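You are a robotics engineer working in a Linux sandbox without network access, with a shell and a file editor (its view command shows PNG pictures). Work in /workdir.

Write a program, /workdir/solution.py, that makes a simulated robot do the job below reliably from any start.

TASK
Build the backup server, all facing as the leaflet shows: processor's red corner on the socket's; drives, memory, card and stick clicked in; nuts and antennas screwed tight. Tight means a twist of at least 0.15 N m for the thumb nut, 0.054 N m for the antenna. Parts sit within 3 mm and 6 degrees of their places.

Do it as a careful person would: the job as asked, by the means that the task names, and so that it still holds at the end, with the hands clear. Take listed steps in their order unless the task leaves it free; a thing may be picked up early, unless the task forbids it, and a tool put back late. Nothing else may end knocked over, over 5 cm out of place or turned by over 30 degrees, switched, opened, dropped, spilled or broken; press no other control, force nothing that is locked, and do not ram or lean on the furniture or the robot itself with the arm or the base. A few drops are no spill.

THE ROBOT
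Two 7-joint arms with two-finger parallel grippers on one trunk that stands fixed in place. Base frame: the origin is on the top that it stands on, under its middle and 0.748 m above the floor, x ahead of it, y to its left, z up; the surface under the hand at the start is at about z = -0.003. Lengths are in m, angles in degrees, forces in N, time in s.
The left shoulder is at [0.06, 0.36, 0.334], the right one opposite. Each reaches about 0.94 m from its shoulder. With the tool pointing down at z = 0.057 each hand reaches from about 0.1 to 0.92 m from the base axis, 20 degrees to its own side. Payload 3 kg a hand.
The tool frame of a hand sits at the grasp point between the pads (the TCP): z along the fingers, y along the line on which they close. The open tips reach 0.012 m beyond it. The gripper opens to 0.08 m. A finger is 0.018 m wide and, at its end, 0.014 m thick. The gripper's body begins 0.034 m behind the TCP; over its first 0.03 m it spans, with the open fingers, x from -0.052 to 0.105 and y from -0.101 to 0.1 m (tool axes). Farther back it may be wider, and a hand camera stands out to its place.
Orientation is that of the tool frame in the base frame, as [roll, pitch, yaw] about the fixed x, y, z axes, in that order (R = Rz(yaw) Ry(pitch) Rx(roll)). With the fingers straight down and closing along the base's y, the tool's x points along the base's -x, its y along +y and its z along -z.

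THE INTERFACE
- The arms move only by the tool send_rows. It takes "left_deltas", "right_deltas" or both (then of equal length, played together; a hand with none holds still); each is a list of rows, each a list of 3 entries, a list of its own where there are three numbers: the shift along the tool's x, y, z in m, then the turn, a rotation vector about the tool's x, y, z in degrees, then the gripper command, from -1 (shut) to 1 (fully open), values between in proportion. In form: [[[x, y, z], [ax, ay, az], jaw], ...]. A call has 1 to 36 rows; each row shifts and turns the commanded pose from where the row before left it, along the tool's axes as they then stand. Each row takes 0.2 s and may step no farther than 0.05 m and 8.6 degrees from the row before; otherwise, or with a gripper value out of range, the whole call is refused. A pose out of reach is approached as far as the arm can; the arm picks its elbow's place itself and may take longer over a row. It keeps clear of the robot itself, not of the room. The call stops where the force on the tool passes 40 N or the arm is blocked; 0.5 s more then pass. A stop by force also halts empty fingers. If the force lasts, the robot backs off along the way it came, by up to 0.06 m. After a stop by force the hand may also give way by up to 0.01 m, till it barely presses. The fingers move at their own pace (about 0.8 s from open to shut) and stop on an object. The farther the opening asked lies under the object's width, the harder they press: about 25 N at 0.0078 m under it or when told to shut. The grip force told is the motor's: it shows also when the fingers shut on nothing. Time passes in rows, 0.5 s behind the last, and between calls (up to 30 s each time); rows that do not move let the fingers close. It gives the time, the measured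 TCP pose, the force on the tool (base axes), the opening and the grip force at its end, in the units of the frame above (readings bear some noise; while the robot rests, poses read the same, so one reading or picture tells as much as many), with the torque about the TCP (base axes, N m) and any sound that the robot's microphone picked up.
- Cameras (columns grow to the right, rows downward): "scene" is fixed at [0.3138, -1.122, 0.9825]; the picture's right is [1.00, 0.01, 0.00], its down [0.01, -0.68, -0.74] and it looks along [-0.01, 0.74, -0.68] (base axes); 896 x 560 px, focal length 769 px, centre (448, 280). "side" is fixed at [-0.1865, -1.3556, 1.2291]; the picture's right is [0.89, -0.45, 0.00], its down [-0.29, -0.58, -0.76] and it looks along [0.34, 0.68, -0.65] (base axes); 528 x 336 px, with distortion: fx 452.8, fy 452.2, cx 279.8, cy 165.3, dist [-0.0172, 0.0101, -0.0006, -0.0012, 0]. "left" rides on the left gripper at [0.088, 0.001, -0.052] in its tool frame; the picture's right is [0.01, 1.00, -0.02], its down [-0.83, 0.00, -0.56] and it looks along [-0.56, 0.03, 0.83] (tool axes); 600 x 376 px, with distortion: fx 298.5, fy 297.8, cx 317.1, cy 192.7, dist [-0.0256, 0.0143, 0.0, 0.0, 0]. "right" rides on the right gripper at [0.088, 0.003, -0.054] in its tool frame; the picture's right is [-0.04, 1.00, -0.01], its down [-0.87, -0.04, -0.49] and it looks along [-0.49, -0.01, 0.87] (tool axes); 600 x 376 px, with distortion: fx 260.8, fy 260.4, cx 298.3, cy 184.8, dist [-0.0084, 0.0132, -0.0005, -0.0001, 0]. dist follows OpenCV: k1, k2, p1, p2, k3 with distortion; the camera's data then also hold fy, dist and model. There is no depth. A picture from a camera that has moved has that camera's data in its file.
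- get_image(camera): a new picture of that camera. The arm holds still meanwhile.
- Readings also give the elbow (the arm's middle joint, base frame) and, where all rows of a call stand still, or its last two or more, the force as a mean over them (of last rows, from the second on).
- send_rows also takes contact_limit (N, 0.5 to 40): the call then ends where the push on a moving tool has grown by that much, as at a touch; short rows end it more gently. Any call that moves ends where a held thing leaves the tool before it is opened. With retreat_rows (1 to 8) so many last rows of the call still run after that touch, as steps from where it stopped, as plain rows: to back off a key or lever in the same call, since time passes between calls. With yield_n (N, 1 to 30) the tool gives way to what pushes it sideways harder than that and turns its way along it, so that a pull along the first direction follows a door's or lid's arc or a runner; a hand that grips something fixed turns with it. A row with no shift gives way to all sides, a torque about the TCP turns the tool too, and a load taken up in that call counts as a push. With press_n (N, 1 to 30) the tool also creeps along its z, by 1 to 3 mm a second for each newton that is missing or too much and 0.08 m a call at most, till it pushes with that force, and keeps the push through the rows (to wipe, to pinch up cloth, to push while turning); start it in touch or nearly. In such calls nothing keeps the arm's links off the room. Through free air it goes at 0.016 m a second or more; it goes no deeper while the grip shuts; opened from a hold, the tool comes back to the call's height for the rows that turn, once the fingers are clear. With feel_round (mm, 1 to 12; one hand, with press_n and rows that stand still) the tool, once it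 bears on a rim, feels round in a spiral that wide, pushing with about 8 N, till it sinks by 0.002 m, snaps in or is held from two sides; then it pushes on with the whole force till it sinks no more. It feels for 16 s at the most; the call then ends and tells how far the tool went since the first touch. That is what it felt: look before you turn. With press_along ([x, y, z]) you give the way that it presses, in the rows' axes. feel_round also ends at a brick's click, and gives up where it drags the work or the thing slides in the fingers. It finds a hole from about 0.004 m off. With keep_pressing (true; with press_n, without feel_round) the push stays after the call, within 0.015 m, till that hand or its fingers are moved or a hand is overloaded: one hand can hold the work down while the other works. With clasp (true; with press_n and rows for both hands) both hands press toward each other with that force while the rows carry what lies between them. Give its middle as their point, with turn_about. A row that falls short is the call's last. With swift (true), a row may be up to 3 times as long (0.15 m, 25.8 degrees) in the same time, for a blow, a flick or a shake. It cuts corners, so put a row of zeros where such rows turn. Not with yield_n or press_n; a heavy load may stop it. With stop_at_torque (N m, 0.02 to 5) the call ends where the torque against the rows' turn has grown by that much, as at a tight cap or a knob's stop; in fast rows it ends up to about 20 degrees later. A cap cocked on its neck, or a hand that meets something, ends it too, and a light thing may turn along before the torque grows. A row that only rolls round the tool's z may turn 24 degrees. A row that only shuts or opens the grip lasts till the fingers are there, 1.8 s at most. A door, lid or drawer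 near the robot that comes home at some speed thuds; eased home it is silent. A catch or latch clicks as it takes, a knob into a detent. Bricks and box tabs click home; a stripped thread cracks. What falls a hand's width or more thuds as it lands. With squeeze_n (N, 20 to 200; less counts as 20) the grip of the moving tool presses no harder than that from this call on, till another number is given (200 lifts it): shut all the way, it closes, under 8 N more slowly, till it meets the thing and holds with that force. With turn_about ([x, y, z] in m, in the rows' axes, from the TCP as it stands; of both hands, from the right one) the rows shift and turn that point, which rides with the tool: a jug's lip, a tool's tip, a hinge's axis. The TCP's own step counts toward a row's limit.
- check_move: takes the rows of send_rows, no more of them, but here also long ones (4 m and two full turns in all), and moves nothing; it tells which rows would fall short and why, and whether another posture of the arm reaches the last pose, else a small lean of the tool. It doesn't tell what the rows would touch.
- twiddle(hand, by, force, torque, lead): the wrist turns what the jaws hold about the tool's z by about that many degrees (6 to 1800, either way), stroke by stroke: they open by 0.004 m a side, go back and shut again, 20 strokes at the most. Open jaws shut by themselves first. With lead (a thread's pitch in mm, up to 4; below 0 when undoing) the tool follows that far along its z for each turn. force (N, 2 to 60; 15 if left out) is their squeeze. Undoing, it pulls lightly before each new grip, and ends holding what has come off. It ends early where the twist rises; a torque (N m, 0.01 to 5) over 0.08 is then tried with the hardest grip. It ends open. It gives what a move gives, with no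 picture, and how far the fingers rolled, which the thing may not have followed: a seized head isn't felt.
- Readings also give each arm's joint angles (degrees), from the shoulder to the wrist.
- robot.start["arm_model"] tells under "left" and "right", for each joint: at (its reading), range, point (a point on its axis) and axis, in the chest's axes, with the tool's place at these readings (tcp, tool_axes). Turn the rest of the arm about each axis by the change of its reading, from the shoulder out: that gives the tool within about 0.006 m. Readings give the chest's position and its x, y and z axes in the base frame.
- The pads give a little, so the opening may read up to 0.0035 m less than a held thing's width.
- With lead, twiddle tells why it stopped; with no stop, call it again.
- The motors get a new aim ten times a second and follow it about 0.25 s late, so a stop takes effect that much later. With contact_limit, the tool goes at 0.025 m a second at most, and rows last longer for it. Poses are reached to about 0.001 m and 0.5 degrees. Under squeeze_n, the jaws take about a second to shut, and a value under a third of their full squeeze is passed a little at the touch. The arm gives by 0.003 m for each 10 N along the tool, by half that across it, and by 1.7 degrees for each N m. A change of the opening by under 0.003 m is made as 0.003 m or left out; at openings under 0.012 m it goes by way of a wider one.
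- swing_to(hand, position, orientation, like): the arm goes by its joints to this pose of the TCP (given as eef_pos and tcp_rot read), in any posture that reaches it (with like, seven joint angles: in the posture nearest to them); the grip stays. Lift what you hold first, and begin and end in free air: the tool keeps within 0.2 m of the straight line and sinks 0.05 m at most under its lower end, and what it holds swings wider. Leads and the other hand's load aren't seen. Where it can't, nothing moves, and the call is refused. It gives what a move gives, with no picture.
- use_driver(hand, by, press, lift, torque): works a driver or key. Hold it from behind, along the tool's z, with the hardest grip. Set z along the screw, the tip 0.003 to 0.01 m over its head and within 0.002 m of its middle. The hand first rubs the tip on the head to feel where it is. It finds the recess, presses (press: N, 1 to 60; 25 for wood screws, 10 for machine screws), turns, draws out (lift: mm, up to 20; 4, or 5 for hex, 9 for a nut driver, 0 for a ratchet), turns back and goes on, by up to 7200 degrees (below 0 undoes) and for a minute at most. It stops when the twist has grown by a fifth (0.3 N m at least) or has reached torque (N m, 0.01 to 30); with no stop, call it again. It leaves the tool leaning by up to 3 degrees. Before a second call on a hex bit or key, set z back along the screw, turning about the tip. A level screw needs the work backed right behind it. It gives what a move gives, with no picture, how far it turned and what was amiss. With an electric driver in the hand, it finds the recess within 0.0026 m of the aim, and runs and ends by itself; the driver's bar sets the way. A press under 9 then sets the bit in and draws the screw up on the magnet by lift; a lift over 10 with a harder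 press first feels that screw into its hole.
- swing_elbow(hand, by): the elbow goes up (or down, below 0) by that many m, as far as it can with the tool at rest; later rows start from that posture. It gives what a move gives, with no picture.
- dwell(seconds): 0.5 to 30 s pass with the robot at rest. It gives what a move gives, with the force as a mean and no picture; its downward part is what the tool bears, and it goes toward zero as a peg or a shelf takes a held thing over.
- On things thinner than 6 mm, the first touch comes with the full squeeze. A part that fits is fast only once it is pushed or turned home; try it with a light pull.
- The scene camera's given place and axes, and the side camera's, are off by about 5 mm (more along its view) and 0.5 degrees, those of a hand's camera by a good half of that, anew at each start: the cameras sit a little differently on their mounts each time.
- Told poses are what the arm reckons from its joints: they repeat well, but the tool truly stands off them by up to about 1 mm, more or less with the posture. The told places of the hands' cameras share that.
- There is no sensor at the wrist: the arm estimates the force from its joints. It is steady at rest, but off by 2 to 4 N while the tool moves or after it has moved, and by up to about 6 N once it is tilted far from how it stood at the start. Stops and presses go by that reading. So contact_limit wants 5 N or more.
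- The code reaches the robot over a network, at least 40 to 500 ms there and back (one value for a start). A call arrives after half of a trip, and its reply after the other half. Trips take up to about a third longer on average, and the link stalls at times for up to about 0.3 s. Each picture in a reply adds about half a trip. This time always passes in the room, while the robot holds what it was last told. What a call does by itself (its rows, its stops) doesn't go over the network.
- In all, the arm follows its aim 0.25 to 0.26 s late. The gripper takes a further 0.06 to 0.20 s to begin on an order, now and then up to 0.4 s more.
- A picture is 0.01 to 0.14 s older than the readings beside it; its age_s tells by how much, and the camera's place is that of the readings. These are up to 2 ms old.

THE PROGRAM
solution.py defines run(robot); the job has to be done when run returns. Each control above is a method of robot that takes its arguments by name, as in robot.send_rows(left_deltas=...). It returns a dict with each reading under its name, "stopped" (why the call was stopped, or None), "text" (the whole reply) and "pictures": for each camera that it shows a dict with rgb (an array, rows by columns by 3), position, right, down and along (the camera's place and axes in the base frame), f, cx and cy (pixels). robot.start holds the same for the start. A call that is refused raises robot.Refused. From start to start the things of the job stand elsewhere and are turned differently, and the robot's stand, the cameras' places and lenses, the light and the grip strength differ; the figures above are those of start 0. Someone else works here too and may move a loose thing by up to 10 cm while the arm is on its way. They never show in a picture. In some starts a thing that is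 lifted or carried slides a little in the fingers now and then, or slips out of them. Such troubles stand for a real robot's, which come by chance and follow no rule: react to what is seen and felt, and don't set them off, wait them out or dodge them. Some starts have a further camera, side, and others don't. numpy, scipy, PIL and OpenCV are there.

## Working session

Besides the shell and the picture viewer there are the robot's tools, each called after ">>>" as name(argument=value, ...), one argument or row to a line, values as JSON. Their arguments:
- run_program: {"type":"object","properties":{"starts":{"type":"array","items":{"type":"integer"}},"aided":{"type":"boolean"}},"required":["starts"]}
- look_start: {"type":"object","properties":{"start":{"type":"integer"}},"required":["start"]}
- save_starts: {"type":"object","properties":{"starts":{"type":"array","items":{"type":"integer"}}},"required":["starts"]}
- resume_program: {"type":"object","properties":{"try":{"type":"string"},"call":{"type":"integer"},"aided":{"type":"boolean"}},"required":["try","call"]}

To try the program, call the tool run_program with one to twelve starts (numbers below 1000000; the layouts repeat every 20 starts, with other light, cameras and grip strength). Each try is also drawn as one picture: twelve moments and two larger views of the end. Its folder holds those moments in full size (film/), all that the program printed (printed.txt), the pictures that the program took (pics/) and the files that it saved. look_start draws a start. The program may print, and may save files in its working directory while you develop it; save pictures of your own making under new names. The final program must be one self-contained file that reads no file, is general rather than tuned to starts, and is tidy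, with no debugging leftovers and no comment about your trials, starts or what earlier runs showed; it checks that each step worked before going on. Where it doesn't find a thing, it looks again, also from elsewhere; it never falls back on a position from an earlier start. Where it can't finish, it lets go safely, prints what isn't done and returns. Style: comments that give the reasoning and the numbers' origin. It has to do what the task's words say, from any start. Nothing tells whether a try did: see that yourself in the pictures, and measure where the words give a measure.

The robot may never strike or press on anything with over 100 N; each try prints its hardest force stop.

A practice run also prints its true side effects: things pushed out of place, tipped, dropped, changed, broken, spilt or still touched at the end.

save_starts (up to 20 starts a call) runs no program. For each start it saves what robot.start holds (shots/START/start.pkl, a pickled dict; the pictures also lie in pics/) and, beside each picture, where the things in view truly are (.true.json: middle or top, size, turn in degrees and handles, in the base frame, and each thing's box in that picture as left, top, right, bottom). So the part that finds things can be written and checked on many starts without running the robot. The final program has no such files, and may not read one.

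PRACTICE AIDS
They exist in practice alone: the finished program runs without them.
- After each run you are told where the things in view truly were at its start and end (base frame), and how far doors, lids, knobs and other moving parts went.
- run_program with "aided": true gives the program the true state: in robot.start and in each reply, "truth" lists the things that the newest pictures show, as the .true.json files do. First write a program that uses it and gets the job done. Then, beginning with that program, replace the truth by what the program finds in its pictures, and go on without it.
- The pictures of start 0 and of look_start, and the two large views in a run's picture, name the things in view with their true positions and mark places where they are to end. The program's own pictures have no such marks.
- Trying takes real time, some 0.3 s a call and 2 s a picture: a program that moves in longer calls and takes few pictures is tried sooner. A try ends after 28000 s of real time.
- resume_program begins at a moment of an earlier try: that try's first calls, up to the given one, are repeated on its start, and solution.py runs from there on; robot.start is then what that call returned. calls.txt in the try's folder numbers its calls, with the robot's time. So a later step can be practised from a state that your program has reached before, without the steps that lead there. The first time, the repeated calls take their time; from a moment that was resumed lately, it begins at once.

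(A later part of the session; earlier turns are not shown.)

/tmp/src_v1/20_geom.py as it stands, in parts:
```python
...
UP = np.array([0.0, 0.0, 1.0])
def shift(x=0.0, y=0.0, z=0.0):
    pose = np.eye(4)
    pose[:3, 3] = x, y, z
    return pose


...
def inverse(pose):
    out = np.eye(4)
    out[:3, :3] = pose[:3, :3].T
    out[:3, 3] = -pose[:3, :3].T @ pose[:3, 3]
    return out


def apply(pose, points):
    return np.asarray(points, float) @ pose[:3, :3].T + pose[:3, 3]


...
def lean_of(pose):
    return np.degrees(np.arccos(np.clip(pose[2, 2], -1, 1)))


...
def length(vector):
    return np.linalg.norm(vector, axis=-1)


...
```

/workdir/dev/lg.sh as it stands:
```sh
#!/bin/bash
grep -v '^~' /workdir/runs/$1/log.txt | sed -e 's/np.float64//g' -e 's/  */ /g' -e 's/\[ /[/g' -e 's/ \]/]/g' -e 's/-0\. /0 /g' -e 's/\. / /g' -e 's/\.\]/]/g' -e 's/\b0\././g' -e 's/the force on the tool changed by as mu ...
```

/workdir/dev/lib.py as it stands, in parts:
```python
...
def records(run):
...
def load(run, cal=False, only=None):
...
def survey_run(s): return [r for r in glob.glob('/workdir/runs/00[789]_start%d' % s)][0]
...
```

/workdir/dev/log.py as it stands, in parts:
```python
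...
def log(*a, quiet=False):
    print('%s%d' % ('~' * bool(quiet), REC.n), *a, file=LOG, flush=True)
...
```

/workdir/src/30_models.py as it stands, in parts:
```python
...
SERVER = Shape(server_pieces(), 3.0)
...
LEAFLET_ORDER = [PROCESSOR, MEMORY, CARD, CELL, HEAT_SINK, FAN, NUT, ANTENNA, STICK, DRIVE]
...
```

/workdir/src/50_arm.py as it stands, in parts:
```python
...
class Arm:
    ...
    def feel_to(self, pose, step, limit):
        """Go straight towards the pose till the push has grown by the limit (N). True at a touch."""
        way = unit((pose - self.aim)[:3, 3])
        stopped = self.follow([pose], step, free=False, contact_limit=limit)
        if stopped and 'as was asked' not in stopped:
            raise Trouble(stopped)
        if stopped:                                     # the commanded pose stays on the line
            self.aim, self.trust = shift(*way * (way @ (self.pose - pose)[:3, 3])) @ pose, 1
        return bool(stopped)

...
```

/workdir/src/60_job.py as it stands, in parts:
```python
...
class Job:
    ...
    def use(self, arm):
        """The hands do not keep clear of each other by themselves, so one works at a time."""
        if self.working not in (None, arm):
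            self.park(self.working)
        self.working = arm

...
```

```bash
cd /workdir && cat > dev/tr.py <<'E'
import sys,re,collections
for run in sys.argv[1:]:
    print('---',run); out=[]
    for l in open('/workdir/runs/%s/log.txt'%run):
        m=re.match(r'~?(\d+) +(==|TROUBLE|GIVEN UP|STOP|MOVED|SERVER AGAIN|pick|offered)(.*)',l)
        if not m: continue
        n,k,r=m.groups(); r=re.sub(r' +',' ',r).strip()
        if k=='==': cur=r.split(' [')[0].split(' None')[0]; t=r.split()[-1]; 
        elif k in('TROUBLE','GIVEN UP'):
            key=(cur,'GIVEN UP' if k[0]=='G' else r[:44])
            if out and out[-1][0]==key: out[-1][2]+=1
            else: out.append([key,n,1,t])
    for (c,r),n,cnt,t in out: print(n,t,c,'|',r,'x%d'%cnt if cnt>1 else '')
E
python3 dev/tr.py 016_start39 016_start26 016_start31 016_start33
```

```text
--- 016_start39
353 482s cooling fan | it is not home x7
572 766s cooling fan | GIVEN UP 
577 816s thumb nut | no hand gets at it 
577 816s thumb nut | GIVEN UP 
597 816s thumb nut | the fingers met something x7
735 988s thumb nut | GIVEN UP 
768 1022s antenna | it did not come tight x6
923 3139s antenna | the arm has no room for the strokes 
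923 3139s antenna | GIVEN UP 
962 3477s antenna | the grip shut on nothing 
1041 3878s antenna | it is nowhere to be seen x6
1426 4282s antenna | GIVEN UP 
1464 4372s boot stick | stopped in row 2 (right hand): the force on  
1486 4435s boot stick | the fingers did not close on it x6
1536 4530s boot stick | GIVEN UP 
--- 016_start26
131 122s processor | it is not home x2
193 313s processor | no hand gets at it x5
197 331s processor | GIVEN UP 
283 451s network card | no hand gets at it x7
377 505s network card | GIVEN UP 
571 519s coin cell | no hand gets at it x7
715 769s coin cell | GIVEN UP 
749 779s heat sink | it is not home 
860 835s heat sink | it does not enter its seat 
916 1002s heat sink | stopped in row 5 (left hand): the force on t 
920 1002s heat sink | the hand fell short 
941 1096s heat sink | it is not home 
1026 1127s heat sink | it is nowhere to be seen x2
1103 1217s heat sink | GIVEN UP 
1123 1311s cooling fan | stopped in row 6 (left hand): the force on t x2
1152 1363s cooling fan | stopped in row 1 (left hand): the force on t 
1173 1393s cooling fan | it is not home 
1258 1422s cooling fan | it is nowhere to be seen x3
1412 1624s cooling fan | GIVEN UP 
1445 1725s thumb nut | it did not come tight x7
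1741 4198s boot stick | the hand fell short 
1761 4232s boot stick | no hand gets at it 
1787 4245s boot stick | the hand fell short 
1807 4269s boot stick | no hand gets at it x4
1855 4300s boot stick | GIVEN UP 
--- 016_start31
144 104s processor | the fingers met something x2
203 219s processor | it was moved x2
247 278s processor | stopped in row 25 (right hand): the held thi 
388 422s memory module | no hand gets at it x8
640 554s memory module | GIVEN UP 
744 642s coin cell | stopped in row 5 (right hand): the force on  
790 712s coin cell | stopped in row 4 (right hand): the force on  
854 788s coin cell | stopped in row 1 (right hand): the force on  
884 873s coin cell | stopped in row 5 (right hand): the force on  
909 916s coin cell | stopped in row 2 (right hand): the force on  x2
1028 1042s heat sink | it is not home x7
1295 1388s heat sink | GIVEN UP 
1341 1459s cooling fan | it is not home x4
1579 1658s thumb nut | it is nowhere to be seen 
1618 1739s thumb nut | stopped in row 5 (left hand): the force on t 
1681 1783s thumb nut | no hand gets at it 
1758 1805s thumb nut | it is nowhere to be seen x4
1989 2008s thumb nut | GIVEN UP 
2066 2085s thumb nut | it is nowhere to be seen x7
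2528 2486s thumb nut | GIVEN UP 
2549 2559s antenna | the hand fell short 
2571 2590s antenna | the server is not where it was x6
2694 2720s antenna | GIVEN UP 
2745 2756s antenna | stopped in row 6 (right hand): the force on  
2759 2807s antenna | the fingers met something 
2771 2823s antenna | stopped in row 6 (right hand): the force on  
2785 2839s antenna | the fingers met something x2
2829 2881s antenna | stopped in row 6 (right hand): the force on  
2866 2909s antenna | it was moved 
2866 2909s antenna | GIVEN UP 
2973 2951s boot stick | its place stays in doubt x7
3603 3473s boot stick | GIVEN UP 
3626 3565s hard drive | stopped in row 10 (right hand): the force on x7
3673 3663s hard drive | GIVEN UP 
3717 3688s hard drive | the server is not where it was x7
3867 3851s hard drive | GIVEN UP 
3914 3890s hard drive | the server is not where it was x2
4030 3962s hard drive | it is nowhere to be seen 
4074 4049s hard drive | the server is not where it was x4
4163 4173s hard drive | GIVEN UP 
4244 4211s hard drive | it is nowhere to be seen x7
4706 4661s hard drive | GIVEN UP 
--- 016_start33
127 107s processor | it is not home 
164 180s processor | stopped in row 5 (right hand): the force on  
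182 236s processor | stopped in row 4 (right hand): the force on  
218 269s processor | it is not home 
303 308s processor | no hand gets at it x3
305 392s processor | GIVEN UP 
387 399s memory module | stopped in row 5 (right hand): the force on  
554 670s network card | it did not click x3
826 1001s heat sink | it is not home x5
1026 1274s cooling fan | stopped in row 10 (left hand): the held thin 
1076 1301s cooling fan | it is not home 
1149 1360s cooling fan | stopped in row 4 (right hand): the force on  
1173 1463s cooling fan | the server is not where it was 
1242 1493s cooling fan | stopped in row 4 (right hand): the force on  
1325 1580s cooling fan | it is not home 
1364 1693s cooling fan | the server is not where it was 
1364 1693s cooling fan | GIVEN UP 
1432 2049s thumb nut | it did not come tight 
1448 2466s thumb nut | no hand gets at it x6
1453 2473s thumb nut | GIVEN UP 
1541 2483s antenna | stopped in row 29 (right hand): the held thi 
1679 2565s antenna | the fingers met something 
1759 2713s antenna | the arm has no room for the strokes 
1762 2713s antenna | the hand fell short 
1766 2859s antenna | row 1 steps farther than a row can; nothing  x3
1774 2866s antenna | GIVEN UP 
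1790 2871s antenna | no hand gets at it x7
1868 2885s antenna | GIVEN UP 
1869 2888s boot stick | no hand gets at it 
1869 2888s boot stick | GIVEN UP 
1908 2888s hard drive | no hand gets at it 
1915 2901s hard drive | row 1 steps farther than a row can; nothing  x6
1950 2922s hard drive | GIVEN UP 
2002 2927s hard drive | no hand gets at it 
2008 2940s hard drive | row 1 steps farther than a row can; nothing  x6
2038 2959s hard drive | GIVEN UP 
2093 2964s hard drive | no hand gets at it 
2098 2977s hard drive | row 1 steps farther than a row can; nothing  x6
2123 2996s hard drive | GIVEN UP 
2178 3000s hard drive | no hand gets at it x3
2273 3033s hard drive | row 1 steps farther than a row can; nothing  x4
2288 3044s hard drive | GIVEN UP 
```

```bash
cd /workdir && cat > dev/lr.sh <<'E'
#!/bin/bash
# lr.sh RUN from to  (also quiet lines)
sed 's/^~//' /workdir/runs/$1/log.txt | awk -v a=$2 -v b=$3 '$1>=a && $1<=b' | sed -e 's/np.float64//g' -e 's/  */ /g' -e 's/\[ /[/g' -e 's/ \]/]/g' -e 's/-0\. /0 /g' -e 's/\. / /g' -e 's/\.\]/]/g' -e 's/\b0\././g' -e 's/ y0 t0//' -e 's/the twist at the wrist rose to the torqu/tight/' -e 's/stopped in row//' -e 's/the force on the tool passed its limit//' -e 's/(the readings are fr.*None//' | grep -v ' option ' | cut -c1-${4:-120}
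E
chmod +x dev/lr.sh; dev/lr.sh 016_start26 98 193; echo; dev/lr.sh 016_start31 98 320; echo; dev/lr.sh 016_start33 98 182
```

```text
109 located 2 [1 -.4 .1 -.2 .4 .1] .68 [-.1 -.1 0] [1.01, -.01, .0, -.01]
112 pre .8 [-.1 -.1 0]
114 width 37.3 38.5 27.7 [1.3 1.9 3.5]
117 held [4.4 0 -2.5 -.2 -4.4 .4] .51 .77 true [-.8 .3 .7] y0 t2 SLID
117 server 1 [.2 .8 .2 0 0 .2] .78
119 held [.5 0 -.7 .1 -.4 -.2] .65 .65 true [-5.6 .3 3.1] y-1 t3 
119 server 2 [-.1 -.2 .2 0 0 -.1] .74
121 entered 1 [-.1 -.4 -1.6]
122 pushed 1 ((1.6), 10) [1.8 -1.1] [.4 -.2 1.6 -.6 -.9 .3] 
131 server 2 [-.1 0 -.2 0 0 -0] .78
131 seated [1 -.5 4] .6 .45 true [-4.4 -.3 2.7] y-1 t6
131 TROUBLE it is not home
134 == processor [390 63 28] 219s
144 located 2 [1.3 -.1 -.9 -.3 .1 1.3] .44 [-4.6 -.1 -.4] y-2 t6 [.5, .05, .01, .03]
147 pre .49 [-4.6 -.1 -.4] y-2 t6
149 width 35.9 38.5 27.8 [.1 2.3 2]
152 held [1.3 0 2.2 0 5.8 -0] .37 .58 true [-5.2 .9 -.7] y-1 t7 SLID
152 server 1 [-.4 -.3 -.3 0 0 0] .76
154 held [-1.3 0 .3 .1 -2.5 .1] .44 .49 true [-6.3 .6 -3] y-1 t1 
154 server 2 [.4 0 .2 0 0 0] .68
180 entered 13 [-.6 .1 1.2] [-.9 .1 1.1] [-1.6 -.8 1.5]
181 pushed 1 ((1.6), 11) [-3.2 3.5] [-.2 0 1.6 0 .3 .1] 
190 server 2 [-.1 -.3 0 0 0 -.1] .77
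190 seated [1.2 -.7 3.4] 90.5 .37 true [-7.9 .6 2.7] y-1 t7
190 TROUBLE it is not home
193 == processor [390 63 28] 313s
193 TROUBLE no hand gets at it

101 pick (53, (47.6)) right w 5 lean 30 [12.4 -7.5 2.6 52.4 -90.7 -90.7]
107 located 2 [0 0 0 0 0 0] .32 [-5.7 648.3 256.4] y74 t0 [.03, .05, -.01, -.02]
107 MOVED processor [-5.7 648.3 256.4] y74 t0
125 found processor .48 (array([.29, .48]), '[669.9 -3.6 -245.7] y101 t0')
126 pick (27, (29.1)) right w 35 lean 15 [0 11.4 2.6 58.1 58.1 -75.7]
132 located 2 [-7 -7.3 -1.5 1.7 .9 1.1] .28 [680.4 -16.4 -233.7] y100 t0 [.22, .22, .22, .22]
135 pre .23 [680.4 -16.4 -233.7] y100 t0
141 located 2 [-10 .1 -.5 .5 0 -.1] .28 [690.6 -17.4 -232.6] y100 t0 [.22, .22, .22, .22]
144 TROUBLE the fingers met something
147 == processor [534 -522 12] 194s
148 pick (28, (25.0)) right w 35 lean 13 [0 11.4 2.6 58.1 58.1 -75.7]
154 located 2 [-2.2 .4 .5 -3 -.3 -.5] .28 [691.6 -.2 -237.3] y100 t0 [.22, .22, .22, .22]
157 pre .24 [691.6 -.2 -237.3] y100 t0
163 located 2 [1.1 -.1 1.1 -5.3 .5 .6] .3 [692.7 14.1 -231.6] y100 t0 [.22, .22, .22, .22]
166 TROUBLE the fingers met something
169 == processor [536 -523 13] 219s
170 pick (27, (12.8)) right w 35 lean 22 [0 11.4 2.6 58.1 58.1 -75.7]
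176 located 2 [0 1.1 -.2 -7.9 -.4 -1] .34 [690.6 56.7 -231.2] y101 t0 [.22, .22, .22, .22]
179 pre .23 [690.6 56.7 -231.2] y101 t0
185 located 2 [0 0 0 0 0 0] .36 [690.6 56.7 -231.2] y101 t0 [.22, .22, .22, .22]
185 MOVED processor [690.6 56.7 -231.2] y101 t0
203 found processor .49 (array([.27, .52]), '[-671.8 -6 241.4] y-79 t0')
203 TROUBLE it was moved
204 == processor [534 -505 20] 251s
205 pick (67, (46.1)) right w 35 lean 45 [0 12.3 2.6 35.2 -35.2 84.9]
211 located 2 [1.1 -1 1.3 3.9 -2.9 89.1] .42 [2.8 675.6 232.6] y-1 t0 [-.0, .03, -.04, -.04]
212 pick (53, (39.4)) right w 5 lean 31 [12.4 -7.5 2.6 52.4 -90.7 -90.7]
218 located 2 [1.4 1.3 2.1 -.1 4.5 .3] .41 [-13.8 673.8 231.6] y-93 t0 [.32, -.04, -.03, .26]
221 pre .16 [-13.8 673.8 231.6] y-93 t0
227 located 2 [-7.6 -9 -4.6 -.1 -2.1 1.3] .46 [17.7 682.2 237.4] y30 t0 [.1, -.01, -.01, .1]
227 TROUBLE it was moved
230 == processor [536 -514 13] 278s
231 pick (53, (47.4)) right w 5 lean 29 [12.4 -7.5 2.6 52.4 -90.7 -90.7]
237 located 2 [.5 -5.3 -.2 -.2 2.7 -1.7] .4 [-15.2 686.5 240.6] y-117 t0 [.1, .0, -.01, .07]
240 pre .34 [-15.2 686.5 240.6] y-117 t0
242 width 4.0 5.0 38.9 [-.9 3.9 8.8]
245 meeting 35 [0 0 12.4 -180 0 0] [374.4 8.9 315.8 -32.2 -32.1 -29.8]
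247 STOP  25 (right hand): the held thing left the tool; the commanded pose is now the measured one None [408 -25 329]
247 TROUBLE  25 (right hand): the held thing left the tool; the commanded pose
248 == processor None 308s
266 found processor .21 None

105 located 2 [-.5 .4 1.9 -.3 .6 -.1] .67 [-.5 -.2 0] [1.67, .01, -.01, -.0]
108 pre .7 [-.5 -.2 0]
110 width 37.2 38.5 30.5 [.7 .3 .8]
113 held [3.4 0 -1.9 .1 -2.1 -.2] .6 .71 true [.4 .1 -.4] SLID
113 server 1 [.2 .3 .3 0 0 -.1] .77
115 held [2.5 0 -1.9 0 -.9 0] .62 .68 true [-2.8 -.1 1.4] y0 t2 
115 server 2 [-.3 -.2 .5 0 0 0] .69
117 entered 1 [-.1 -.3 -2.5]
118 pushed 1 ((.9), 9) [-.8 .5] [.1 0 .9 0 .3 .3] 
127 server 2 [.1 -.2 -.2 0 0 -0] .81
127 seated [1.9 .9 3.7] 2.5 .53 true [-2.7 .2 2.2] y0 t6
127 TROUBLE it is not home
130 == processor [371 -58 28] 180s
140 located 2 [-.4 .7 .7 .1 .1 -1] .46 [-.3 -.8 -2.1] y1 t6 [1.32, .02, .0, .0]
143 pre .53 [-.3 -.8 -2.1] y1 t6
145 width 36.4 38.5 30.7 [2 .4 0]
148 held [-3.7 .1 -3.8 .4 9.1 .8] .25 .62 true [-.7 0 -2.3] y1 t8 SLID
148 server 1 [.6 .4 -.6 0 0 -.1] .72
150 held [-.4 .1 -1.6 .3 .7 .7] .57 .59 true [2.5 -.3 2] y0 t2 
150 server 2 [.1 0 .1 0 0 0] .67
164 STOP  5 (right hand):  at 40 N  [370 -61 42]
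164 TROUBLE  5 (right hand):  at 40 N (t
166 == processor [370 -60 43] 236s
168 held [-1.8 .1 -2.2 .3 1.5 .7] .54 .66 true [2.2 -.3 2.2] y0 t2 SLID
168 server 1 [.2 .2 -.3 0 0 -0] .74
170 held [.9 .1 .3 .1 -.7 .1] .59 .61 true [3.8 -.4 3.5] y-1 t3 
170 server 2 [0 0 -.1 0 0 0] .67
182 STOP  4 (right hand):  at 51 N  [367 -61 44]
182 TROUBLE  4 (right hand):  at 51 N (t
```

```bash
cd /workdir && cat > dev/slides.py <<'E'
# true pose of the held thing in the tool frame at each picture, per grasp
exec(open('/workdir/dev/lib.py').read())
for run in sys.argv[1:]:
    R=records('/workdir/runs/'+run); print('---',run); cur={}; pre={}; held=0; nh=0
    for n,(name,kw,rep) in enumerate(R):
        if not isinstance(rep,dict): continue
        if rep.get('truth'): tr=rep['truth']
        if 'left_eef_pos' in rep:
            st=rep
            for h in ('left','right'):
                d=kw.get(h+'_deltas')
                T=shift(*np.array(st[h+'_eef_pos'])*1000); T[:3,:3]=Rotation.from_euler('xyz',st[h+'_tcp_rot'],degrees=True).as_matrix()
                if d and d[-1][2]==-1 and h not in cur and st[h+'_gripper_width']>0.001:
                    c=[t for t in tr if 'centre' in t and t['name']!='backup server']
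                    t=min(c,key=lambda t:length(np.array(t['centre'])*1e3-T[:3,3]),default=None)
                    if t: cur[h]=dict(name=t['name'],n=n,t=st['time'],p=apply(inverse(T),np.array(t['centre'])*1e3),T0=T,seen=[]); nh+=1
                if h in cur:
                    cur[h]['T']=T; c=cur[h]; lost='left the tool' in str(rep['stopped'])
                    if lost or (d and d[-1][2]>-1) or kw.get('hand')==h and name=='twiddle':
                        held+=st['time']-c['t']
                        if lost or any(2.2<length(s[1])<40 for s in c['seen']): print(c['n'],c['name'],'LOST after %.1fs at %s from %s'%(st['time']-c['t'],T[:3,3].round(),c['T0'][:3,3].round()) if lost else '',*['%.0fs %s t%d'%(a,b.round(),ti) for a,b,ti in c['seen'][:3]])
                        del cur[h]
        elif name=='get_image':
            for h,c in cur.items():
                t=min([t for t in rep.get('truth') or [] if t['name']==c['name']],key=lambda t:length(np.array(t['centre'])*1e3-c['T'][:3,3]),default=None)
                if t: c['seen'].append((st['time']-c['t'],apply(inverse(c['T']),np.array(t['centre'])*1e3)-c['p'],t['tilt']))
    print('grasps',nh,'held s',round(held))
E
python3 dev/slides.py 015_start33 016_start33 016_start39 016_start26 016_start31 | sed 's/  */ /g; s/\. / /g; s/\.\]/]/g'
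```

```text
--- 015_start33
274 cooling fan 5s [0 0 4] t1
356 boot stick LOST after 5.2s at [ 344 -238 299] from [ 366 -519 60]
grasps 12 held s 228
--- 016_start33
1024 cooling fan LOST after 4.0s at [433 208 169] from [422 264 20]
1539 antenna LOST after 8.2s at [ 323 -214 245] from [ 560 -512 96]
grasps 27 held s 1166
--- 016_start39
grasps 33 held s 966
--- 016_start26
765 heat sink 4s [-1 -0 1] t3 6s [-0 0 0] t0 156s [-0 0 0] t1
1119 cooling fan 8s [ 1 -1 1] t0 15s [ 1 -0 -2] t0
1147 cooling fan 8s [ 1 -0 1] t0 16s [ 2 -1 -6] t1 18s [ 3 -1 -6] t0
grasps 30 held s 1281
--- 016_start31
242 antenna LOST after 15.4s at [408 -25 329] from [ 539 -528 29]
3893 hard drive 7s [ 1 -0 -0] t0 9s [ 0 -0 0] t14 11s [ 1 -1 0] t7
4053 hard drive 7s [-0 1 -1] t1 9s [0 0 0] t14 12s [ 0 0 -1] t6
grasps 28 held s 1208
```

```bash
cd /workdir && dev/lr.sh 016_start39 736 770 | grep -vE "server|located"; echo;  dev/lr.sh 016_start26 1413 1446 | grep -E "==|entered|pushed|twiddle"; dev/lr.sh 016_start26 1600 1741 | grep -E "==|entered|pushed|twiddle|TROU"; echo; dev/lr.sh 016_start33 1365 1448 | grep -E "==|entered|pushed|twiddle|TROU"
```

```text
740 == antenna [508 -438 52] 1022s
751 pre .42 [9.2 109.3 1.2]
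753 width 8.1 9.5 30.7 [-.4 -.3 1.1]
756 held [.3 .2 2.5 .9 -1.5 -0] .52 .58 true [-80.9 -231.9 -148] 
758 held [.3 -.1 3 .9 -1.7 -0] .41 .51 true [-81.1 -232.2 -47.1] 
760 entered 1 [-.1 -.1 -3.4]
761 pushed 1 ((1.1), 6) [-2.1 -1.4] [.1 -.2 1.1 -.1 0 -.2] 
763 twiddle [-.3 -1 -2.3 -.6 -.7 -141.6] 15.6 1040.0
764 twiddle [.3 -.6 -2.6 -.1 -.3 -68.3] 16.2 tight 135.0
765 twiddle [.4 -.6 -2.1 -.6 .1 103] 16.2 371.0
766 twiddle [.8 -1.6 -.9 -.6 .1 91.2] 15.0 tight 302.0
767 twiddle [-.1 -.4 1.6 -.4 -.4 -114.1] 15.9 709.0
768 twiddle [-.6 -1.6 3.4 -.5 .4 34.2] 15.0 tight 392.0
768 TROUBLE it did not come tight

1415 == thumb nut [349 225 15] 1725s
1435 entered 1 [-.2 .1 -3.1]
1438 pushed 3 ((5.0), 2) ((5.0), 5) ((5.0), 8) [.1 2.6] [.4 .1 5 -.1 -.3 .1] 
1440 twiddle [-.6 .4 1.5 -.9 .2 179.2] 32.7 1080.0
1441 twiddle [-.7 .5 -1.6 -.1 .1 178.3] 32.7 900.0
1442 twiddle [-1.1 -.1 -2.6 .2 -.3 -14.6] 33.4 tight 363.0
1443 twiddle [-.6 .1 -2.2 .4 -.5 -7] 34.5 tight 173.0
1444 twiddle [-.1 .8 -1.2 .4 .2 -95.5] 32.4 tight 267.0
1445 twiddle [-.2 .3 -1.1 0 .1 -8.6] 32.7 tight 94.0
1600 twiddle [.3 -.5 -.7 -.1 -.2 -48.5] 32.4 tight 175.0
1601 twiddle [-.4 -.4 -1.7 0 0 -7.9] 33.1 tight 155.0
1602 twiddle [0 -1.1 -1.3 0 -.1 -48.1] 33.6 tight 395.0
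1603 twiddle [.1 -.6 -1.9 0 0 -7.8] 33.1 tight 157.0
1603 TROUBLE it did not come tight
1612 == thumb nut [356 82 77] 3609s
1621 pushed 3 ((.3), 0) ((.3), 3) ((.3), 5) [0 -1.6] [0 0 .3 .4 .2 -.2] 
1623 twiddle [-.8 .3 .3 0 .2 -16] 32.7 tight 175.0
1624 twiddle [-.4 .1 .2 .1 .5 -13.2] 34.5 tight 164.0
1625 twiddle [-1 .5 .3 .2 .5 -48.4] 34.5 tight 391.0
1626 twiddle [-.9 -.1 -1 0 .3 -7] 33.1 tight 343.0
1627 twiddle [-.5 -.1 -1.3 .1 .3 -48.4] 33.6 tight 220.0
1628 twiddle [-.7 -.1 -1.5 .1 .3 -45.2] 32.4 tight 175.0
1628 TROUBLE it did not come tight
1637 == thumb nut [356 81 77] 3861s
1646 pushed 3 ((.4), 0) ((.4), 2) ((.4), 4) [0 -2.5] [0 -.1 .4 0 1 .1] 
1648 twiddle [-.2 -.1 .2 .1 1.2 -41.6] 32.4 tight 219.0
1649 twiddle [.2 -.3 0 .4 .9 -50.1] 32.9 tight 2.0
1651 == antenna [423 -327 56] 3922s
1671 entered 1 [.9 -.6 -2.5]
1674 pushed 3 ((.7), 0) ((.7), 3) ((.7), 6) [-1.6 -4.5] [-1 .8 .7 0 .2 -.1] 
1676 twiddle [.7 .9 -2.9 0 -.4 -21.9] 16.6 tight 961.0
1677 twiddle [1.6 -.2 -2.9 0 -.6 -91.7] 15.9 tight 64.0
1678 twiddle [2 -.3 -2.9 .1 -.7 -96.6] 16.6 tight 2.0
1686 == antenna [432 -235 56] 4066s
1706 entered 1 [-.3 -.2 -2.8]
1709 pushed 3 ((1.3), 0) ((1.3), 2) ((1.3), 5) [.7 -2.3] [-.4 -.5 1.3 -.2 .2 -0] 
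1711 twiddle [-.1 -.6 -1.1 -.3 0 -12.7] 15.6 tight 966.0
1712 twiddle [-.1 -.4 -1.1 -.1 -.1 -33] 16.8 tight 13.0
1714 == boot stick [250 -337 33] 4198s
1741 TROUBLE the hand fell short

1371 == thumb nut [422 93 15] 1745s
1391 entered 1 [-.7 .2 -3]
1394 pushed 3 ((5.1), 0) ((5.1), 2) ((5.1), 5) [-.1 -1.2] [.4 0 5.1 .1 -.3 .1] 
1396 twiddle [-.7 .7 2.1 -.6 .6 169.9] 32.6 1090.0
1397 twiddle [-.5 1.4 .6 -.5 .3 169.2] 32.6 900.0
1398 twiddle [.8 1.7 -.6 -.4 1.5 168.3] 32.4 1080.0
1399 twiddle [1.2 .6 -1.6 -.3 -.7 -122] 32.2 tight 530.0
1400 twiddle [1.2 .7 -1.7 -.3 -.2 -126] 32.4 tight 1.0
1402 == thumb nut [463 150 15] 2049s
1422 entered 1 [.2 -.5 -2.4]
1425 pushed 3 ((6.3), 1) ((6.3), 2) ((6.2), 5) [.5 .3] [.2 .2 6.2 -.1 0 -0] 
1427 twiddle [-1.1 -.9 9.1 -.1 .1 129.6] 32.4 1130.0
1428 twiddle [-.8 -.4 10.5 -.6 .2 129.1] 32.4 1080.0
1429 twiddle [-.3 0 13.8 -.6 .8 128.5] 32.4 900.0
1430 twiddle [-.7 .3 15.9 -.2 1 128] 32.2 900.0
1431 twiddle [-.2 0 18.4 -.5 1.5 127.5] 32.0 900.0
1432 twiddle [-.1 -.1 18.6 -.2 1.6 126.6] 32.0 1080.0
1432 TROUBLE it did not come tight
1448 == thumb nut [337 -79 97] 2466s
1448 TROUBLE no hand gets at it
```

```bash
cd /workdir && cat > /tmp/a.py <<'E'
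exec(open('/workdir/dev/lib.py').read())
for run,a,b in (('016_start39',762,769),('016_start26',1439,1446),('016_start26',1675,1679),('016_start33',1395,1401),('016_start33',1426,1430),('015_start21',305,400)):
    R=records('/workdir/runs/'+run); print(run)
    for n in range(a,b):
        name,kw,rep=R[n]
        if name=='twiddle':
            h=kw['hand']; print(n,h,round(rep['time']-t),rep.get('strokes'),rep.get('fingers rolled'),rep[h+'_force'],rep[h+'_ft_torque'],rep[h+'_joint angles'][6],(rep['stopped'] or '')[:150])
        if isinstance(rep,dict) and 'time' in rep: t=rep['time']
R=records('/workdir/runs/016_start39'); print(R[764][2]['text'][:1500])
E
python3 /tmp/a.py; ls runs/016_start33; cat runs/016_start33/printed.txt | head -5
```

```text
016_start39
763 right 63 7 1040.0 [-0.6, -0.2, 1.1] [0.09, -0.24, 0.07] 99.0 
764 right 30 4 135.0 [-0.1, -0.8, 1.0] [0.17, -0.07, -0.01] 25.2 the twist at the wrist rose to the torque asked for
765 right 62 7 371.0 [-0.2, 0.0, 0.8] [0.01, -0.18, 0.1] -144.9 
766 right 56 8 302.0 [-1.0, 0.1, 0.6] [0.08, -0.22, -0.04] -133.3 the twist at the wrist rose to the torque asked for
767 right 75 9 709.0 [-1.2, -0.4, 0.1] [0.14, -0.12, 0.02] 70.8 
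768 right 56 7 392.0 [-1.1, 0.2, 0.3] [-0.01, -0.2, 0.06] -76.9 the twist at the wrist rose to the torque asked for
016_start26
1440 left 62 7 1080.0 [0.3, 0.3, 1.8] [-0.01, 0.12, 0.21] -195.0 
1441 left 60 6 900.0 [0.9, 0.9, 1.2] [-0.1, 0.09, 0.12] -192.9 
1442 left 51 6 363.0 [0.6, 0.0, -1.7] [-0.08, 0.16, 0.04] -44.3 the twist at the wrist rose to the torque asked for
1443 left 33 5 173.0 [1.4, 1.1, -1.4] [-0.1, 0.17, 0.08] -37.6 the twist at the wrist rose to the torque asked for
1444 left 30 4 267.0 [1.3, -0.7, 3.0] [0.06, 0.21, 0.15] -116.4 the twist at the wrist rose to the torque asked for
1445 left 32 5 94.0 [0.5, 0.5, 1.6] [-0.21, 0.1, 0.3] -39.6 the twist at the wrist rose to the torque asked for
016_start26
1676 right 70 8 961.0 [2.1, -0.5, -1.6] [0.18, 0.23, -0.02] -30.7 the twist at the wrist rose to the torque asked for
1677 right 16 3 64.0 [1.7, -0.9, -0.7] [0.27, 0.19, 0.02] 38.7 the twist at the wrist rose to the torque asked for
1678 right 11 2 2.0 [2.9, -1.1, -0.6] [0.26, 0.33, -0.05] 43.6 the twist at the wrist rose to the torque asked for
016_start33
1396 left 61 7 1090.0 [1.6, -3.0, -0.1] [0.31, 0.39, 0.21] -194.9 
1397 left 60 6 900.0 [1.7, -2.0, -0.9] [0.06, 0.34, -0.03] -193.7 
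1398 left 70 7 1080.0 [1.8, -1.4, 0.1] [0.02, 0.33, -0.02] -193.2 
1399 left 65 8 530.0 [1.5, -3.0, -0.3] [0.23, 0.17, 0.09] -130.4 the twist at the wrist rose to the torque asked for
1400 left 12 2 1.0 [0.7, -2.0, -1.1] [-0.04, 0.19, 0.07] -134.2 the twist at the wrist rose to the torque asked for
016_start33
1427 left 62 7 1130.0 [1.8, -2.3, -1.1] [0.09, 0.36, 0.06] -192.1 
1428 left 69 7 1080.0 [0.0, -2.7, -1.5] [0.33, -0.11, 0.12] -193.1 
1429 left 59 6 900.0 [1.9, -3.5, 0.6] [0.1, 0.07, 0.22] -194.1 
015_start21
314 left 63 7 1080.0 [-0.3, 1.4, -0.4] [-0.01, -0.09, 0.06] -188.2 
315 left 60 6 910.0 [-0.1, 1.4, -1.9] [-0.08, -0.12, 0.15] -196.3 
316 left 27 3 144.0 [-0.6, 2.6, 0.3] [-0.25, -0.13, 0.08] -157.1 the twist at the wrist rose to the torque asked for
362 right 66 7 1030.0 [0.1, 0.2, 0.6] [-0.06, 0.01, -0.04] 94.5 
363 right 40 5 209.0 [0.4, 0.7, -0.3] [-0.07, 0.08, -0.06] -103.2 the twist at the wrist rose to the torque asked for
392 right 67 7 1030.0 [-0.5, 0.9, 0.5] [-0.18, 0.06, 0.04] 101.5 
393 right 34 4 209.0 [0.7, 0.3, 1.0] [0.05, 0.15, -0.05] -80.0 the twist at the wrist rose to the torque asked for
time: 1151.7
left_eef_pos: [0.2608, 0.6901, 0.3402]
left_tcp_rot: [180.0, -0.2, -120.1]
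left_force: [-2.0, 1.3, -0.1]
left_mean force: [-2.02, 1.2, -0.03]
left_ft_torque: [-0.04, -0.19, 0.15]
left_gripper_width: 0.0402
left_grasp_force: 0.0
left_joint angles: [1.9, -48.7, -51.4, 143.6, -37.3, 75.5, 33.1]
left_elbow: [-0.1411, 0.431, 0.5809]
right_eef_pos: [0.3878, -0.1208, 0.1108]
right_tcp_rot: [-179.9, 0.3, -166.5]
right_force: [-0.1, -0.8, 1.0]
right_mean force: [-0.12, -0.77, 1.02]
right_ft_torque: [0.17, -0.07, -0.01]
right_gripper_width: 0.0162
right_grasp_force: 0.1
right_joint angles: [18.8, 3.3, 16.8, 155.4, -3.4, 21.2, 25.2]
right_elbow: [0.1439, -0.3058, 0.6451]
chest position: [-0.0, 0.0, 0.3341]
chest axes: [[1.0, 0.0, 0.0], [0.0, 1.0, 0.0], [0.0, 0.0, 1.0]]
fingers rolled: 135.0
strokes: 4
stopped: the twist at the wrist rose to the torque asked for
cal.pk
calls.txt
film
film.png
log.txt
pics
printed.txt
rec.pk
solution.py
While leaving off: row 1 steps farther than a row can; nothing moved
While leaving off: row 1 steps farther than a row can; nothing moved
While leaving off: row 1 steps farther than a row can; nothing moved
While leaving off: row 1 steps farther than a row can; nothing moved
While leaving off: row 1 steps farther than a row can; nothing moved
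```

```bash
cd /workdir && dev/lr.sh 016_start39 740 754 | grep -E "located"; dev/lr.sh 016_start26 1651 1706 | grep -E "located|held|pre"; grep -h -o "STOP.*" runs/016*/log.txt | grep -v "None \[" | sed 's/\[.*//' | sort | uniq -c | cut -c1-150; echo; for s in 39 26 31 33; do echo $s; dev/lg.sh 016_start$s | awk '/==/{k=$3} /entered|pushed/{ if (k=="memory"||k=="network"||k=="hard"||k=="boot"||k=="coin") print k, $0}' | sed 's/((/(/g; s/),/,/g; s/\] \[[^]]*\] snap/] snap/' | cut -c1-125; done
```

```text
748 located 2 [.3 .3 -1.5 .3 .2 -.2] .55 [9.2 109.3 1.2] 
1659 located 2 [-.5 -1.1 -.6 -.5 .2 -1] .5 [5.6 92.5 2.9] 
1662 pre .42 [5.6 92.5 2.9]
1667 held [-.4 -.1 3.1 .5 -.2 0] .4 .41 true [-137.7 -298.1 -146.3] 
1669 held [-1.3 -2.6 4.7 -1.2 .6 -0] .44 .49 true [-141.5 -297 -47] 
1694 located 2 [.5 -.6 0 -.3 -.2 .3] .51 [-.9 .3 1.8] 
1697 pre .42 [-.9 .3 1.8]
1702 held [-1.3 -1.8 5.8 .3 0 -0] .52 .58 true [-.2 .3 1.1] 
1704 held [-.9 -1.8 5.4 .2 -.2 -0] .4 .43 true [-.1 -.4 1.7] 
      1 STOP None thud 
      1 STOP stopped in row 10 (left hand): the held thing left the tool; the commanded pose is now the measured one thud 
      1 STOP stopped in row 29 (right hand): the held thing left the tool; the commanded pose is now the measured one thud 

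39
memory 166 entered 9 [-.5 .1 -1.2] [-.5 .3 -1.2] [-.1 .7 -1.1]
memory 176 pushed 10 (3.4, 19) (3.1, 21) (1.1, 18) [-3.8 -.6] snap
memory 215 entered 9 [.1 .3 -1.2] [-.1 .4 -1.4] [-.2 .1 -0]
memory 224 pushed 9 (3.0, 20) (3.0, 19) (1.2, 17) [.1 -3.5] snap
network 247 entered 1 [.7 -1 -1.5]
network 256 pushed 9 (4.0, 16) (3.2, 21) (1.1, 18) [-1.6 -2.4] snap
coin 281 entered 1 [.3 -.4 -2.5]
coin 282 pushed 1 (-.1, 6) [-.8 1.6] [-.2 -.1 -.1 0 .1 -.1] 
boot 1456 entered 4 [-.4 -.2 -1.4] [-.4 .2 -1.3] [-.4 .9 -1.5]
hard 1565 entered 1 [.4 0 -2.4]
hard 1569 pushed 3 (.5, -4) (.5, -3) (.5, 11) [-4.8 -3.5] snap
hard 1595 entered 1 [.1 -.3 -2.9]
hard 1599 pushed 3 (1.5, 7) (1.5, 9) (.6, 9) [-1.5 1.6] snap
hard 1624 entered 1 [.6 .5 -3.3]
hard 1631 pushed 6 (1.8, 10) (1.7, 13) (.7, 14) [-1.8 -3.6] snap
hard 1654 entered 1 [.5 0 -3.2]
hard 1658 pushed 3 (.8, 0) (.8, 0) (.8, 4) [-2.9 3.9] snap
26
memory 220 entered 1 [.3 .2 -1.8]
memory 230 pushed 10 (3.6, 20) (1.6, 16) (.6, 16) [-.2 2.3] snap
memory 255 entered 2 [.3 .2 -1.2] [.2 .3 -1.6]
memory 266 pushed 11 (2.0, 17) (1.2, 18) (.0, 18) [1.3 2.6] snap
hard 1876 entered 1 [-.5 .2 -2.7]
hard 1881 pushed 4 (1.2, -1) (1.2, -1) (1.2, 5) [3.1 2.9] snap
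hard 1906 entered 2 [0 .3 -1] [-.2 .3 -3.1]
hard 1911 pushed 4 (1.8, 4) (1.5, 4) (.8, 8) [-1 2.5] snap
hard 1936 entered 2 [-.5 .5 -.6] [-.7 .7 -2.6]
hard 1940 pushed 3 (1.0, 1) (1.0, -1) (1.0, 8) [-.6 3.5] snap
hard 1965 entered 1 [.2 -.9 -3]
hard 1970 pushed 4 (1.3, 1) (1.3, 4) (1.3, 7) [.6 -2.8] snap
31
memory 410 entered 1 [-.4 .2 -1.7]
memory 419 pushed 9 (3.0, 17) (2.0, 17) (.8, 18) [-2.8 -2.4] snap
network 685 entered 13 [-.3 -.6 .6] [-.5 -.6 .6] [-.2 -1 1.3]
network 695 pushed 10 (2.7, 24) (1.3, 22) (.7, 22) [-3.7 -.3] snap
coin 923 entered 4 [-.6 -1.3 -.9] [-1.6 -.8 -1.3] [.1 -.4 -1.3]
coin 952 pushed 3 (.2, 1) (.1, 4) (.0, 7) [-.9 1.6] [-.9 -.5 0 .9 -.6 -.1] 
33
memory 419 entered 13 [-.3 .2 -1] [-.2 .1 -.7] [-.2 -.3 -.9]
memory 429 pushed 10 (2.6, 17) (2.2, 18) (.3, 15) [.7 -3.5] snap
memory 486 entered 18 [-.3 -.2 -.9] [-.4 -.1 -.7] [-.5 -.1 -.7]
memory 497 pushed 11 (3.1, 21) (1.2, 18) (.7, 19) [-4.5 -3] snap
network 522 entered 2 [.5 .4 -0] [0 -.2 -2.5]
network 553 pushed 30 (.4, 35) (.4, 35) (.4, 35) [-2.7 -1.8] [-.4 .1 .4 .2 -.1 .3] 
network 601 pushed 30 (1.4, 36) (1.4, 36) (1.3, 36) [-2.1 1.3] [-1.4 1.1 1.3 3.8 5.1 .2] 
network 649 pushed 30 (1.5, 33) (1.5, 33) (1.5, 33) [-1.7 1.5] [-1.4 .9 1.3 4 4.1 .4] 
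network 670 pushed 4 (2.0, 6) (1.8, 9) (1.8, 13) [-.5 -1.9] snap
coin 779 entered 1 [-.2 .1 -3.1]
coin 781 pushed 2 (.2, 3) (.2, 7) [1.2 -.6] [.4 -.1 .2 .1 0 .2] 
```

```bash
cd /workdir && dev/lr.sh 016_start33 498 672 | grep -E "located|held|seated|width"; dev/lg.sh 016_start33 | awk '$1>=498 && $1<=672' | grep option; dev/lr.sh 016_start33 306 388 | tail -7;  dev/lr.sh 016_start39 1427 1487 | grep -v server; dev/lr.sh 016_start31 696 791 | grep -v server;  dev/lr.sh 016_start31 641 686 | grep -v server; cat > /tmp/a.py <<'E'
exec(open('/workdir/dev/lib.py').read())
D={}
for s in range(20):
    run=survey_run(s); P,S=pickle.load(open(run+'/cal.pk','rb'))[:2]; T={}
    for n,kw,rep in records(run):
        for t in isinstance(rep,dict) and rep.get('truth') or []:
            if 'foot_top_z' in t: T[t['name'],tuple(t['centre'])]=t
    for t in T.values():
        if t['tilt']<5: D.setdefault(t['name'],[]).append((S,t['foot_top_z'][0]*1e3-P[2,3],np.ptp(t['foot_top_z'])*1e3/S))
for k,v in D.items():
    v=np.array(v); w=v[abs(v[:,1]-np.median(v[:,1]))<4]
    if len(v)>15 and any(k==x.name for x in LEAFLET_ORDER) or 'server' in k: print(k,len(v),len(w),np.polyfit(w[:,0]-1,w[:,1],1).round(1),w[:,1].std().round(2),w[:,2].mean().round(1))
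E
python3 /tmp/a.py
```

```text
508 located 2 [-.1 2.4 .5 3.1 -.6 -.4] .62 [-.3 -.7 .2] y1 t1 [1.36, .22]
513 width 5.0 5.5 30.9 [-.4 -2.1 2.9]
516 held [1.4 .2 -2.2 .3 -7 -0] .5 .7 true [-.2 .6 -.4] y-1 t2 SLID
518 held [1.1 -.3 .4 -.1 -1.1 -0] .57 .56 true [1.7 -.5 1.4] y0 t6 
563 seated [.1 -2.3 2.7] 6.2 .56 true [1.9 -1.2 2.8] y0 t6
570 width 55.2 55.5 30.7 [.3 -1.1 2.7]
611 seated [-.2 -1.7 2.1] 5.7 .58 true [1.1 -.7 2.1] y0 t5
618 width 55.2 55.5 31.6 [-.5 -2.3 4.9]
659 seated [-.5 -1.3 1.9] 4.8 .56 true [1.1 -.8 1.9] y0 t4
666 width 55.2 55.5 30.8 [-.5 -2.8 3.4]
500 option (67, (13.2)) right w 6 lean 20
322 width 69.6 69.5 31.4 [1.4 -2.7 1.7]
325 held [.2 -.1 .8 -1.6 -.1 0] .65 .68 true [.2 -.1 -.2] 
325 server 1 [.2 -.3 0 0 0 -0] .64
327 held [.4 0 .9 -1.4 0 0] .67 .71 true [0 -.1 .6] y0 t1 
327 server 2 [0 .1 0 0 0 0] .68
387 STOP  5 (right hand):  at 40 N  [417 -140 55]
387 TROUBLE  5 (right hand):  at 40 N (t
1429 == boot stick [363 -450 28] 4372s
1437 located 2 [.1 -.7 -.2 -1.1 .3 -1.4] .4 [-.3 .2 .8] 
1440 pre .46 [-.3 .2 .8]
1442 width 7.2 7.0 30.7 [-1.9 1 5]
1446 held [.2 0 .9 0 -.5 0] .34 .36 true [-.1 .4 .8] y1 t1 
1448 held [2.3 .1 -1.1 0 -.8 -0] .28 .51 true [-.8 .3 .3] y1 t1 SLID
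1456 entered 4 [-.4 -.2 -1.4] [-.4 .2 -1.3] [-.4 .9 -1.5]
1464 STOP  2 (right hand):  at 40 N  [281 -202 78]
1464 TROUBLE  2 (right hand):  at 40 N (t
1473 seated [-1 -.2 5.2] 1.8 .4 true [33.2 -57.9 -37.1] y17 t90
1473 == boot stick [279 -206 46] 4435s
1484 pre .21 [32.3 -57.6 -42.1] y17 t90
1486 width .0 17.0 24.2 [-1.2 -.6 .3]
1486 TROUBLE the fingers did not close on it
698 == coin cell [158 162 11] 642s
706 located 2 [-1.9 .9 0 0 0 3.2] .45 [-.4 -.1 .7] y-3 t0 
709 pre .46 [-.4 -.1 .7] y-3 t0
711 width 2.1 3.0 38.8 [0 2.4 -.1]
714 held [.4 .1 1.1 0 -.2 -0] .08 .17 true [.5 -.2 .6] y1 t1 
716 held [.3 0 1.6 0 -.1 0] .04 .13 true [.5 -.4 1] y1 t1 
744 STOP  5 (right hand):  at 40 N  [249 -134 44]
744 TROUBLE  5 (right hand):  at 40 N (t
746 == coin cell [249 -133 47] 712s
748 held [.2 .2 -.8 .1 -.1 -.1] .15 .27 true [-.1 -.7 1.1] y0 t1 
750 held [.3 0 1.3 0 -.1 0] .01 .1 true [.4 -.7 .8] 
790 STOP  4 (right hand):  at 40 N  [248 -133 43]
790 TROUBLE  4 (right hand):  at 40 N (t
641 == network card [239 -475 25] 564s
649 located 2 [1.5 .3 .3 .4 -.6 .3] .59 [.1 -.2 -.1] y0 t2 [.94, .04]
652 pre .56 [.1 -.2 -.1] y0 t2
654 width 4.6 5.2 39.5 [.8 3.4 -1.1]
657 held [1.5 .2 -.6 -.1 -.5 -.2] .28 .39 true [.6 1 -.4] y0 t2 
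659 held [0 .1 2 0 .8 -.1] .31 .47 true [0 0 -.8] y0 t2 SLID
685 entered 13 [-.3 -.6 .6] [-.5 -.6 .6] [-.2 -1 1.3]
backup server 20 20 [-0.9  0.4] 0.4 80.8
processor 20 20 [15.4 17.5] 0.73 5.5
heat sink 20 20 [6.4 8.4] 0.41 28.0
cooling fan 20 20 [6.4 8.4] 0.41 11.9
hard drive 80 80 [6.4 8.4] 0.41 99.9
memory module 40 40 [6.4 8.4] 0.41 32.0
network card 19 19 [5.9 8.3] 0.44 48.1
boot stick 20 20 [6.4 8.4] 0.41 52.0
thumb nut 39 34 [6.2 8.4] 0.4 15.8
antenna 26 26 [6.6 8.5] 0.42 99.9
coin cell 20 20 [6.  8.3] 0.43 20.0
```

```bash
cd /workdir && cat > dev/probes.py <<'E'
exec(open('/workdir/dev/lib.py').read())
import matplotlib; matplotlib.use('Agg'); import matplotlib.pyplot as plt
E
python3 dev/probes.py 2>&1 | tail -1; cat > dev/probes.py <<'E'
exec(open('/workdir/dev/lib.py').read())
def T(rep,h):
    T=shift(*np.array(rep[h+'_eef_pos'])*1000); T[:3,:3]=Rotation.from_euler('xyz',rep[h+'_tcp_rot'],degrees=True).as_matrix(); return T
for arg in sys.argv[1:]:
    run,a,b,ref=arg.split(','); R=records('/workdir/runs/'+run); P=pickle.load(open('/workdir/runs/'+run+'/cal.pk','rb'))[0]
    h=list(R[int(ref)][1])[0].split('_')[0]; T0=T(R[int(ref)][2],h); print(arg,h,'lean',round(180-lean_of(T0))); out=[]
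    for n in range(int(a),int(b)+1):
        name,kw,rep=R[n]
        if 'contact_limit' in kw or (isinstance(rep,dict) and rep.get('stopped')):
            d=(T(rep,h)-T0)[:3,3]@P[:3,:3]; f=np.array(rep[h+'_force'])@P[:3,:3]
            out.append('%s(%.1f %.1f %.1f|%.0f %.0f %.0f%s)'%('' if 'contact_limit' in kw else 'UP',*d,*f,'s' if rep['stopped'] else ''))
    print(' '.join(out).replace('-0 ','0 '))
E
python3 dev/probes.py 016_start33,328,419,429 016_start39,149,166,176 016_start39,1449,1464,1456 016_start31,660,685,695 016_start31,717,744,952
```

```text
ModuleNotFoundError: No module named 'matplotlib'
016_start33,328,419,429 right lean 31
(-0.4 1.6 6.7|2 1 5) (-0.3 1.7 7.0|3 1 6) (-0.4 1.4 6.9|3 2 4) (-0.1 1.4 7.0|-1 -1 5) (-0.3 1.2 7.0|2 1 4) (0.3 1.4 7.0|-3 3 6) (-0.6 2.5 8.3|2 0 10) (-0.8 1.2 8.4|1 1 10) (0.8 2.0 8.2|4 1 10) (-0.9 2.1 8.0|1 1 9) (0.4 0.3 8.2|3 1 9) (0.7 2.6 8.1|4 1 10) (-1.2 0.4 7.8|4 0 10) (-0.3 1.6 8.3|2 0 10) (-0.3 1.6 8.0|2 1 10) (0.3 1.0 8.2|3 1 10) (0.7 2.5 8.2|3 1 11) (-0.5 2.0 8.1|2 3 9) (0.9 0.7 8.0|3 2 10) (0.2 2.4 8.2|2 0 9) (-0.9 0.9 7.9|3 0 9) (1.4 1.7 8.0|2 1 6) (-0.8 1.7 8.0|3 1 6) (1.0 0.7 7.8|3 1 7) (0.9 3.2 8.1|1 1 7) (-1.9 1.2 8.2|3 1 6) (1.8 1.2 8.1|3 1 8) (0.1 2.4 8.0|5 0 8) (0.4 -0.4 8.0|5 -1 7) (1.7 2.6 8.3|0 1 -1s) (-0.3 0.8 6.0|4 1 7) (-0.2 0.7 6.3|5 0 5) (0.2 0.5 6.2|0 2 3) (-0.1 0.8 6.1|-1 -2 7) (-0.0 0.5 5.8|6 2 7) (-0.1 0.4 6.3|0 2 5) (-0.1 1.0 6.0|5 -1 6) (-0.1 -0.0 5.9|7 3 7) (0.1 0.5 6.5|0 -1 5) (-0.2 0.7 7.9|5 -2 -2s) (0.2 -0.5 6.5|0 2 5) (0.5 1.6 7.8|4 1 9) (-0.2 0.2 6.1|8 0 5)
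016_start39,149,166,176 right lean 20
(-0.3 -0.6 5.0|0 -2 7) (-0.3 -0.4 5.0|-1 -2 7) (-0.5 -1.3 4.8|1 -1 6) (-0.0 -0.3 4.9|-1 -2 4) (-0.3 -0.4 4.8|3 -2 7) (-0.2 -0.9 4.8|-2 1 7) (-0.1 -0.1 5.0|1 -3 5) (-0.5 -2.0 6.7|0 -1 0s) (-0.0 -0.0 5.1|-2 -2 6)
016_start39,1449,1464,1456 right lean 39
(0.0 -1.5 0.1|0 3 0s) (-0.0 -0.6 0.2|-2 1 4) (-0.6 -1.4 0.1|-1 3 4) (0.0 0.0 0.0|-1 2 -2s) (0.1 -0.0 0.0|-1 2 -0s) UP(-0.7 0.7 -0.2|-2 3 -2s)
016_start31,660,685,695 right lean 49
(0.2 0.1 4.5|-2 -3 13) (0.1 -0.3 4.4|-1 1 12) (0.6 -0.1 4.6|-4 -3 12) (-0.7 0.8 6.7|-4 0 2s) (-0.1 0.2 6.1|-1 -4 9) (0.4 -0.0 5.9|-3 -2 8) (0.2 0.1 5.9|-1 -2 8) (0.2 0.1 6.1|-4 -1 10) (0.3 0.3 5.4|-1 -2 6) (-0.1 -0.2 5.5|-2 2 5) (0.6 0.1 6.1|-3 0 3s) (-1.0 0.5 6.7|-3 1 3s) (0.2 -0.1 5.2|-2 3 6)
016_start31,717,744,952 left lean 1
(-347.8 748.1 303.5|0 0 0s) (-347.9 748.0 303.5|0 0 0) (-347.8 748.1 303.5|0 0 0) (-347.8 748.1 303.5|0 0 0s) (-347.8 748.1 303.5|0 0 0) (-347.9 748.0 303.5|0 0 0) (-347.9 748.0 303.5|0 0 0) (-347.9 748.0 303.5|0 0 0) (-347.9 748.0 303.5|0 0 0) (-347.8 748.1 303.5|0 0 0) (-347.8 748.1 303.5|0 0 0) (-347.8 748.1 303.5|0 -1 0) (-347.8 748.1 303.5|0 0 0s) (-347.8 748.1 303.5|1 -1 0s)
```

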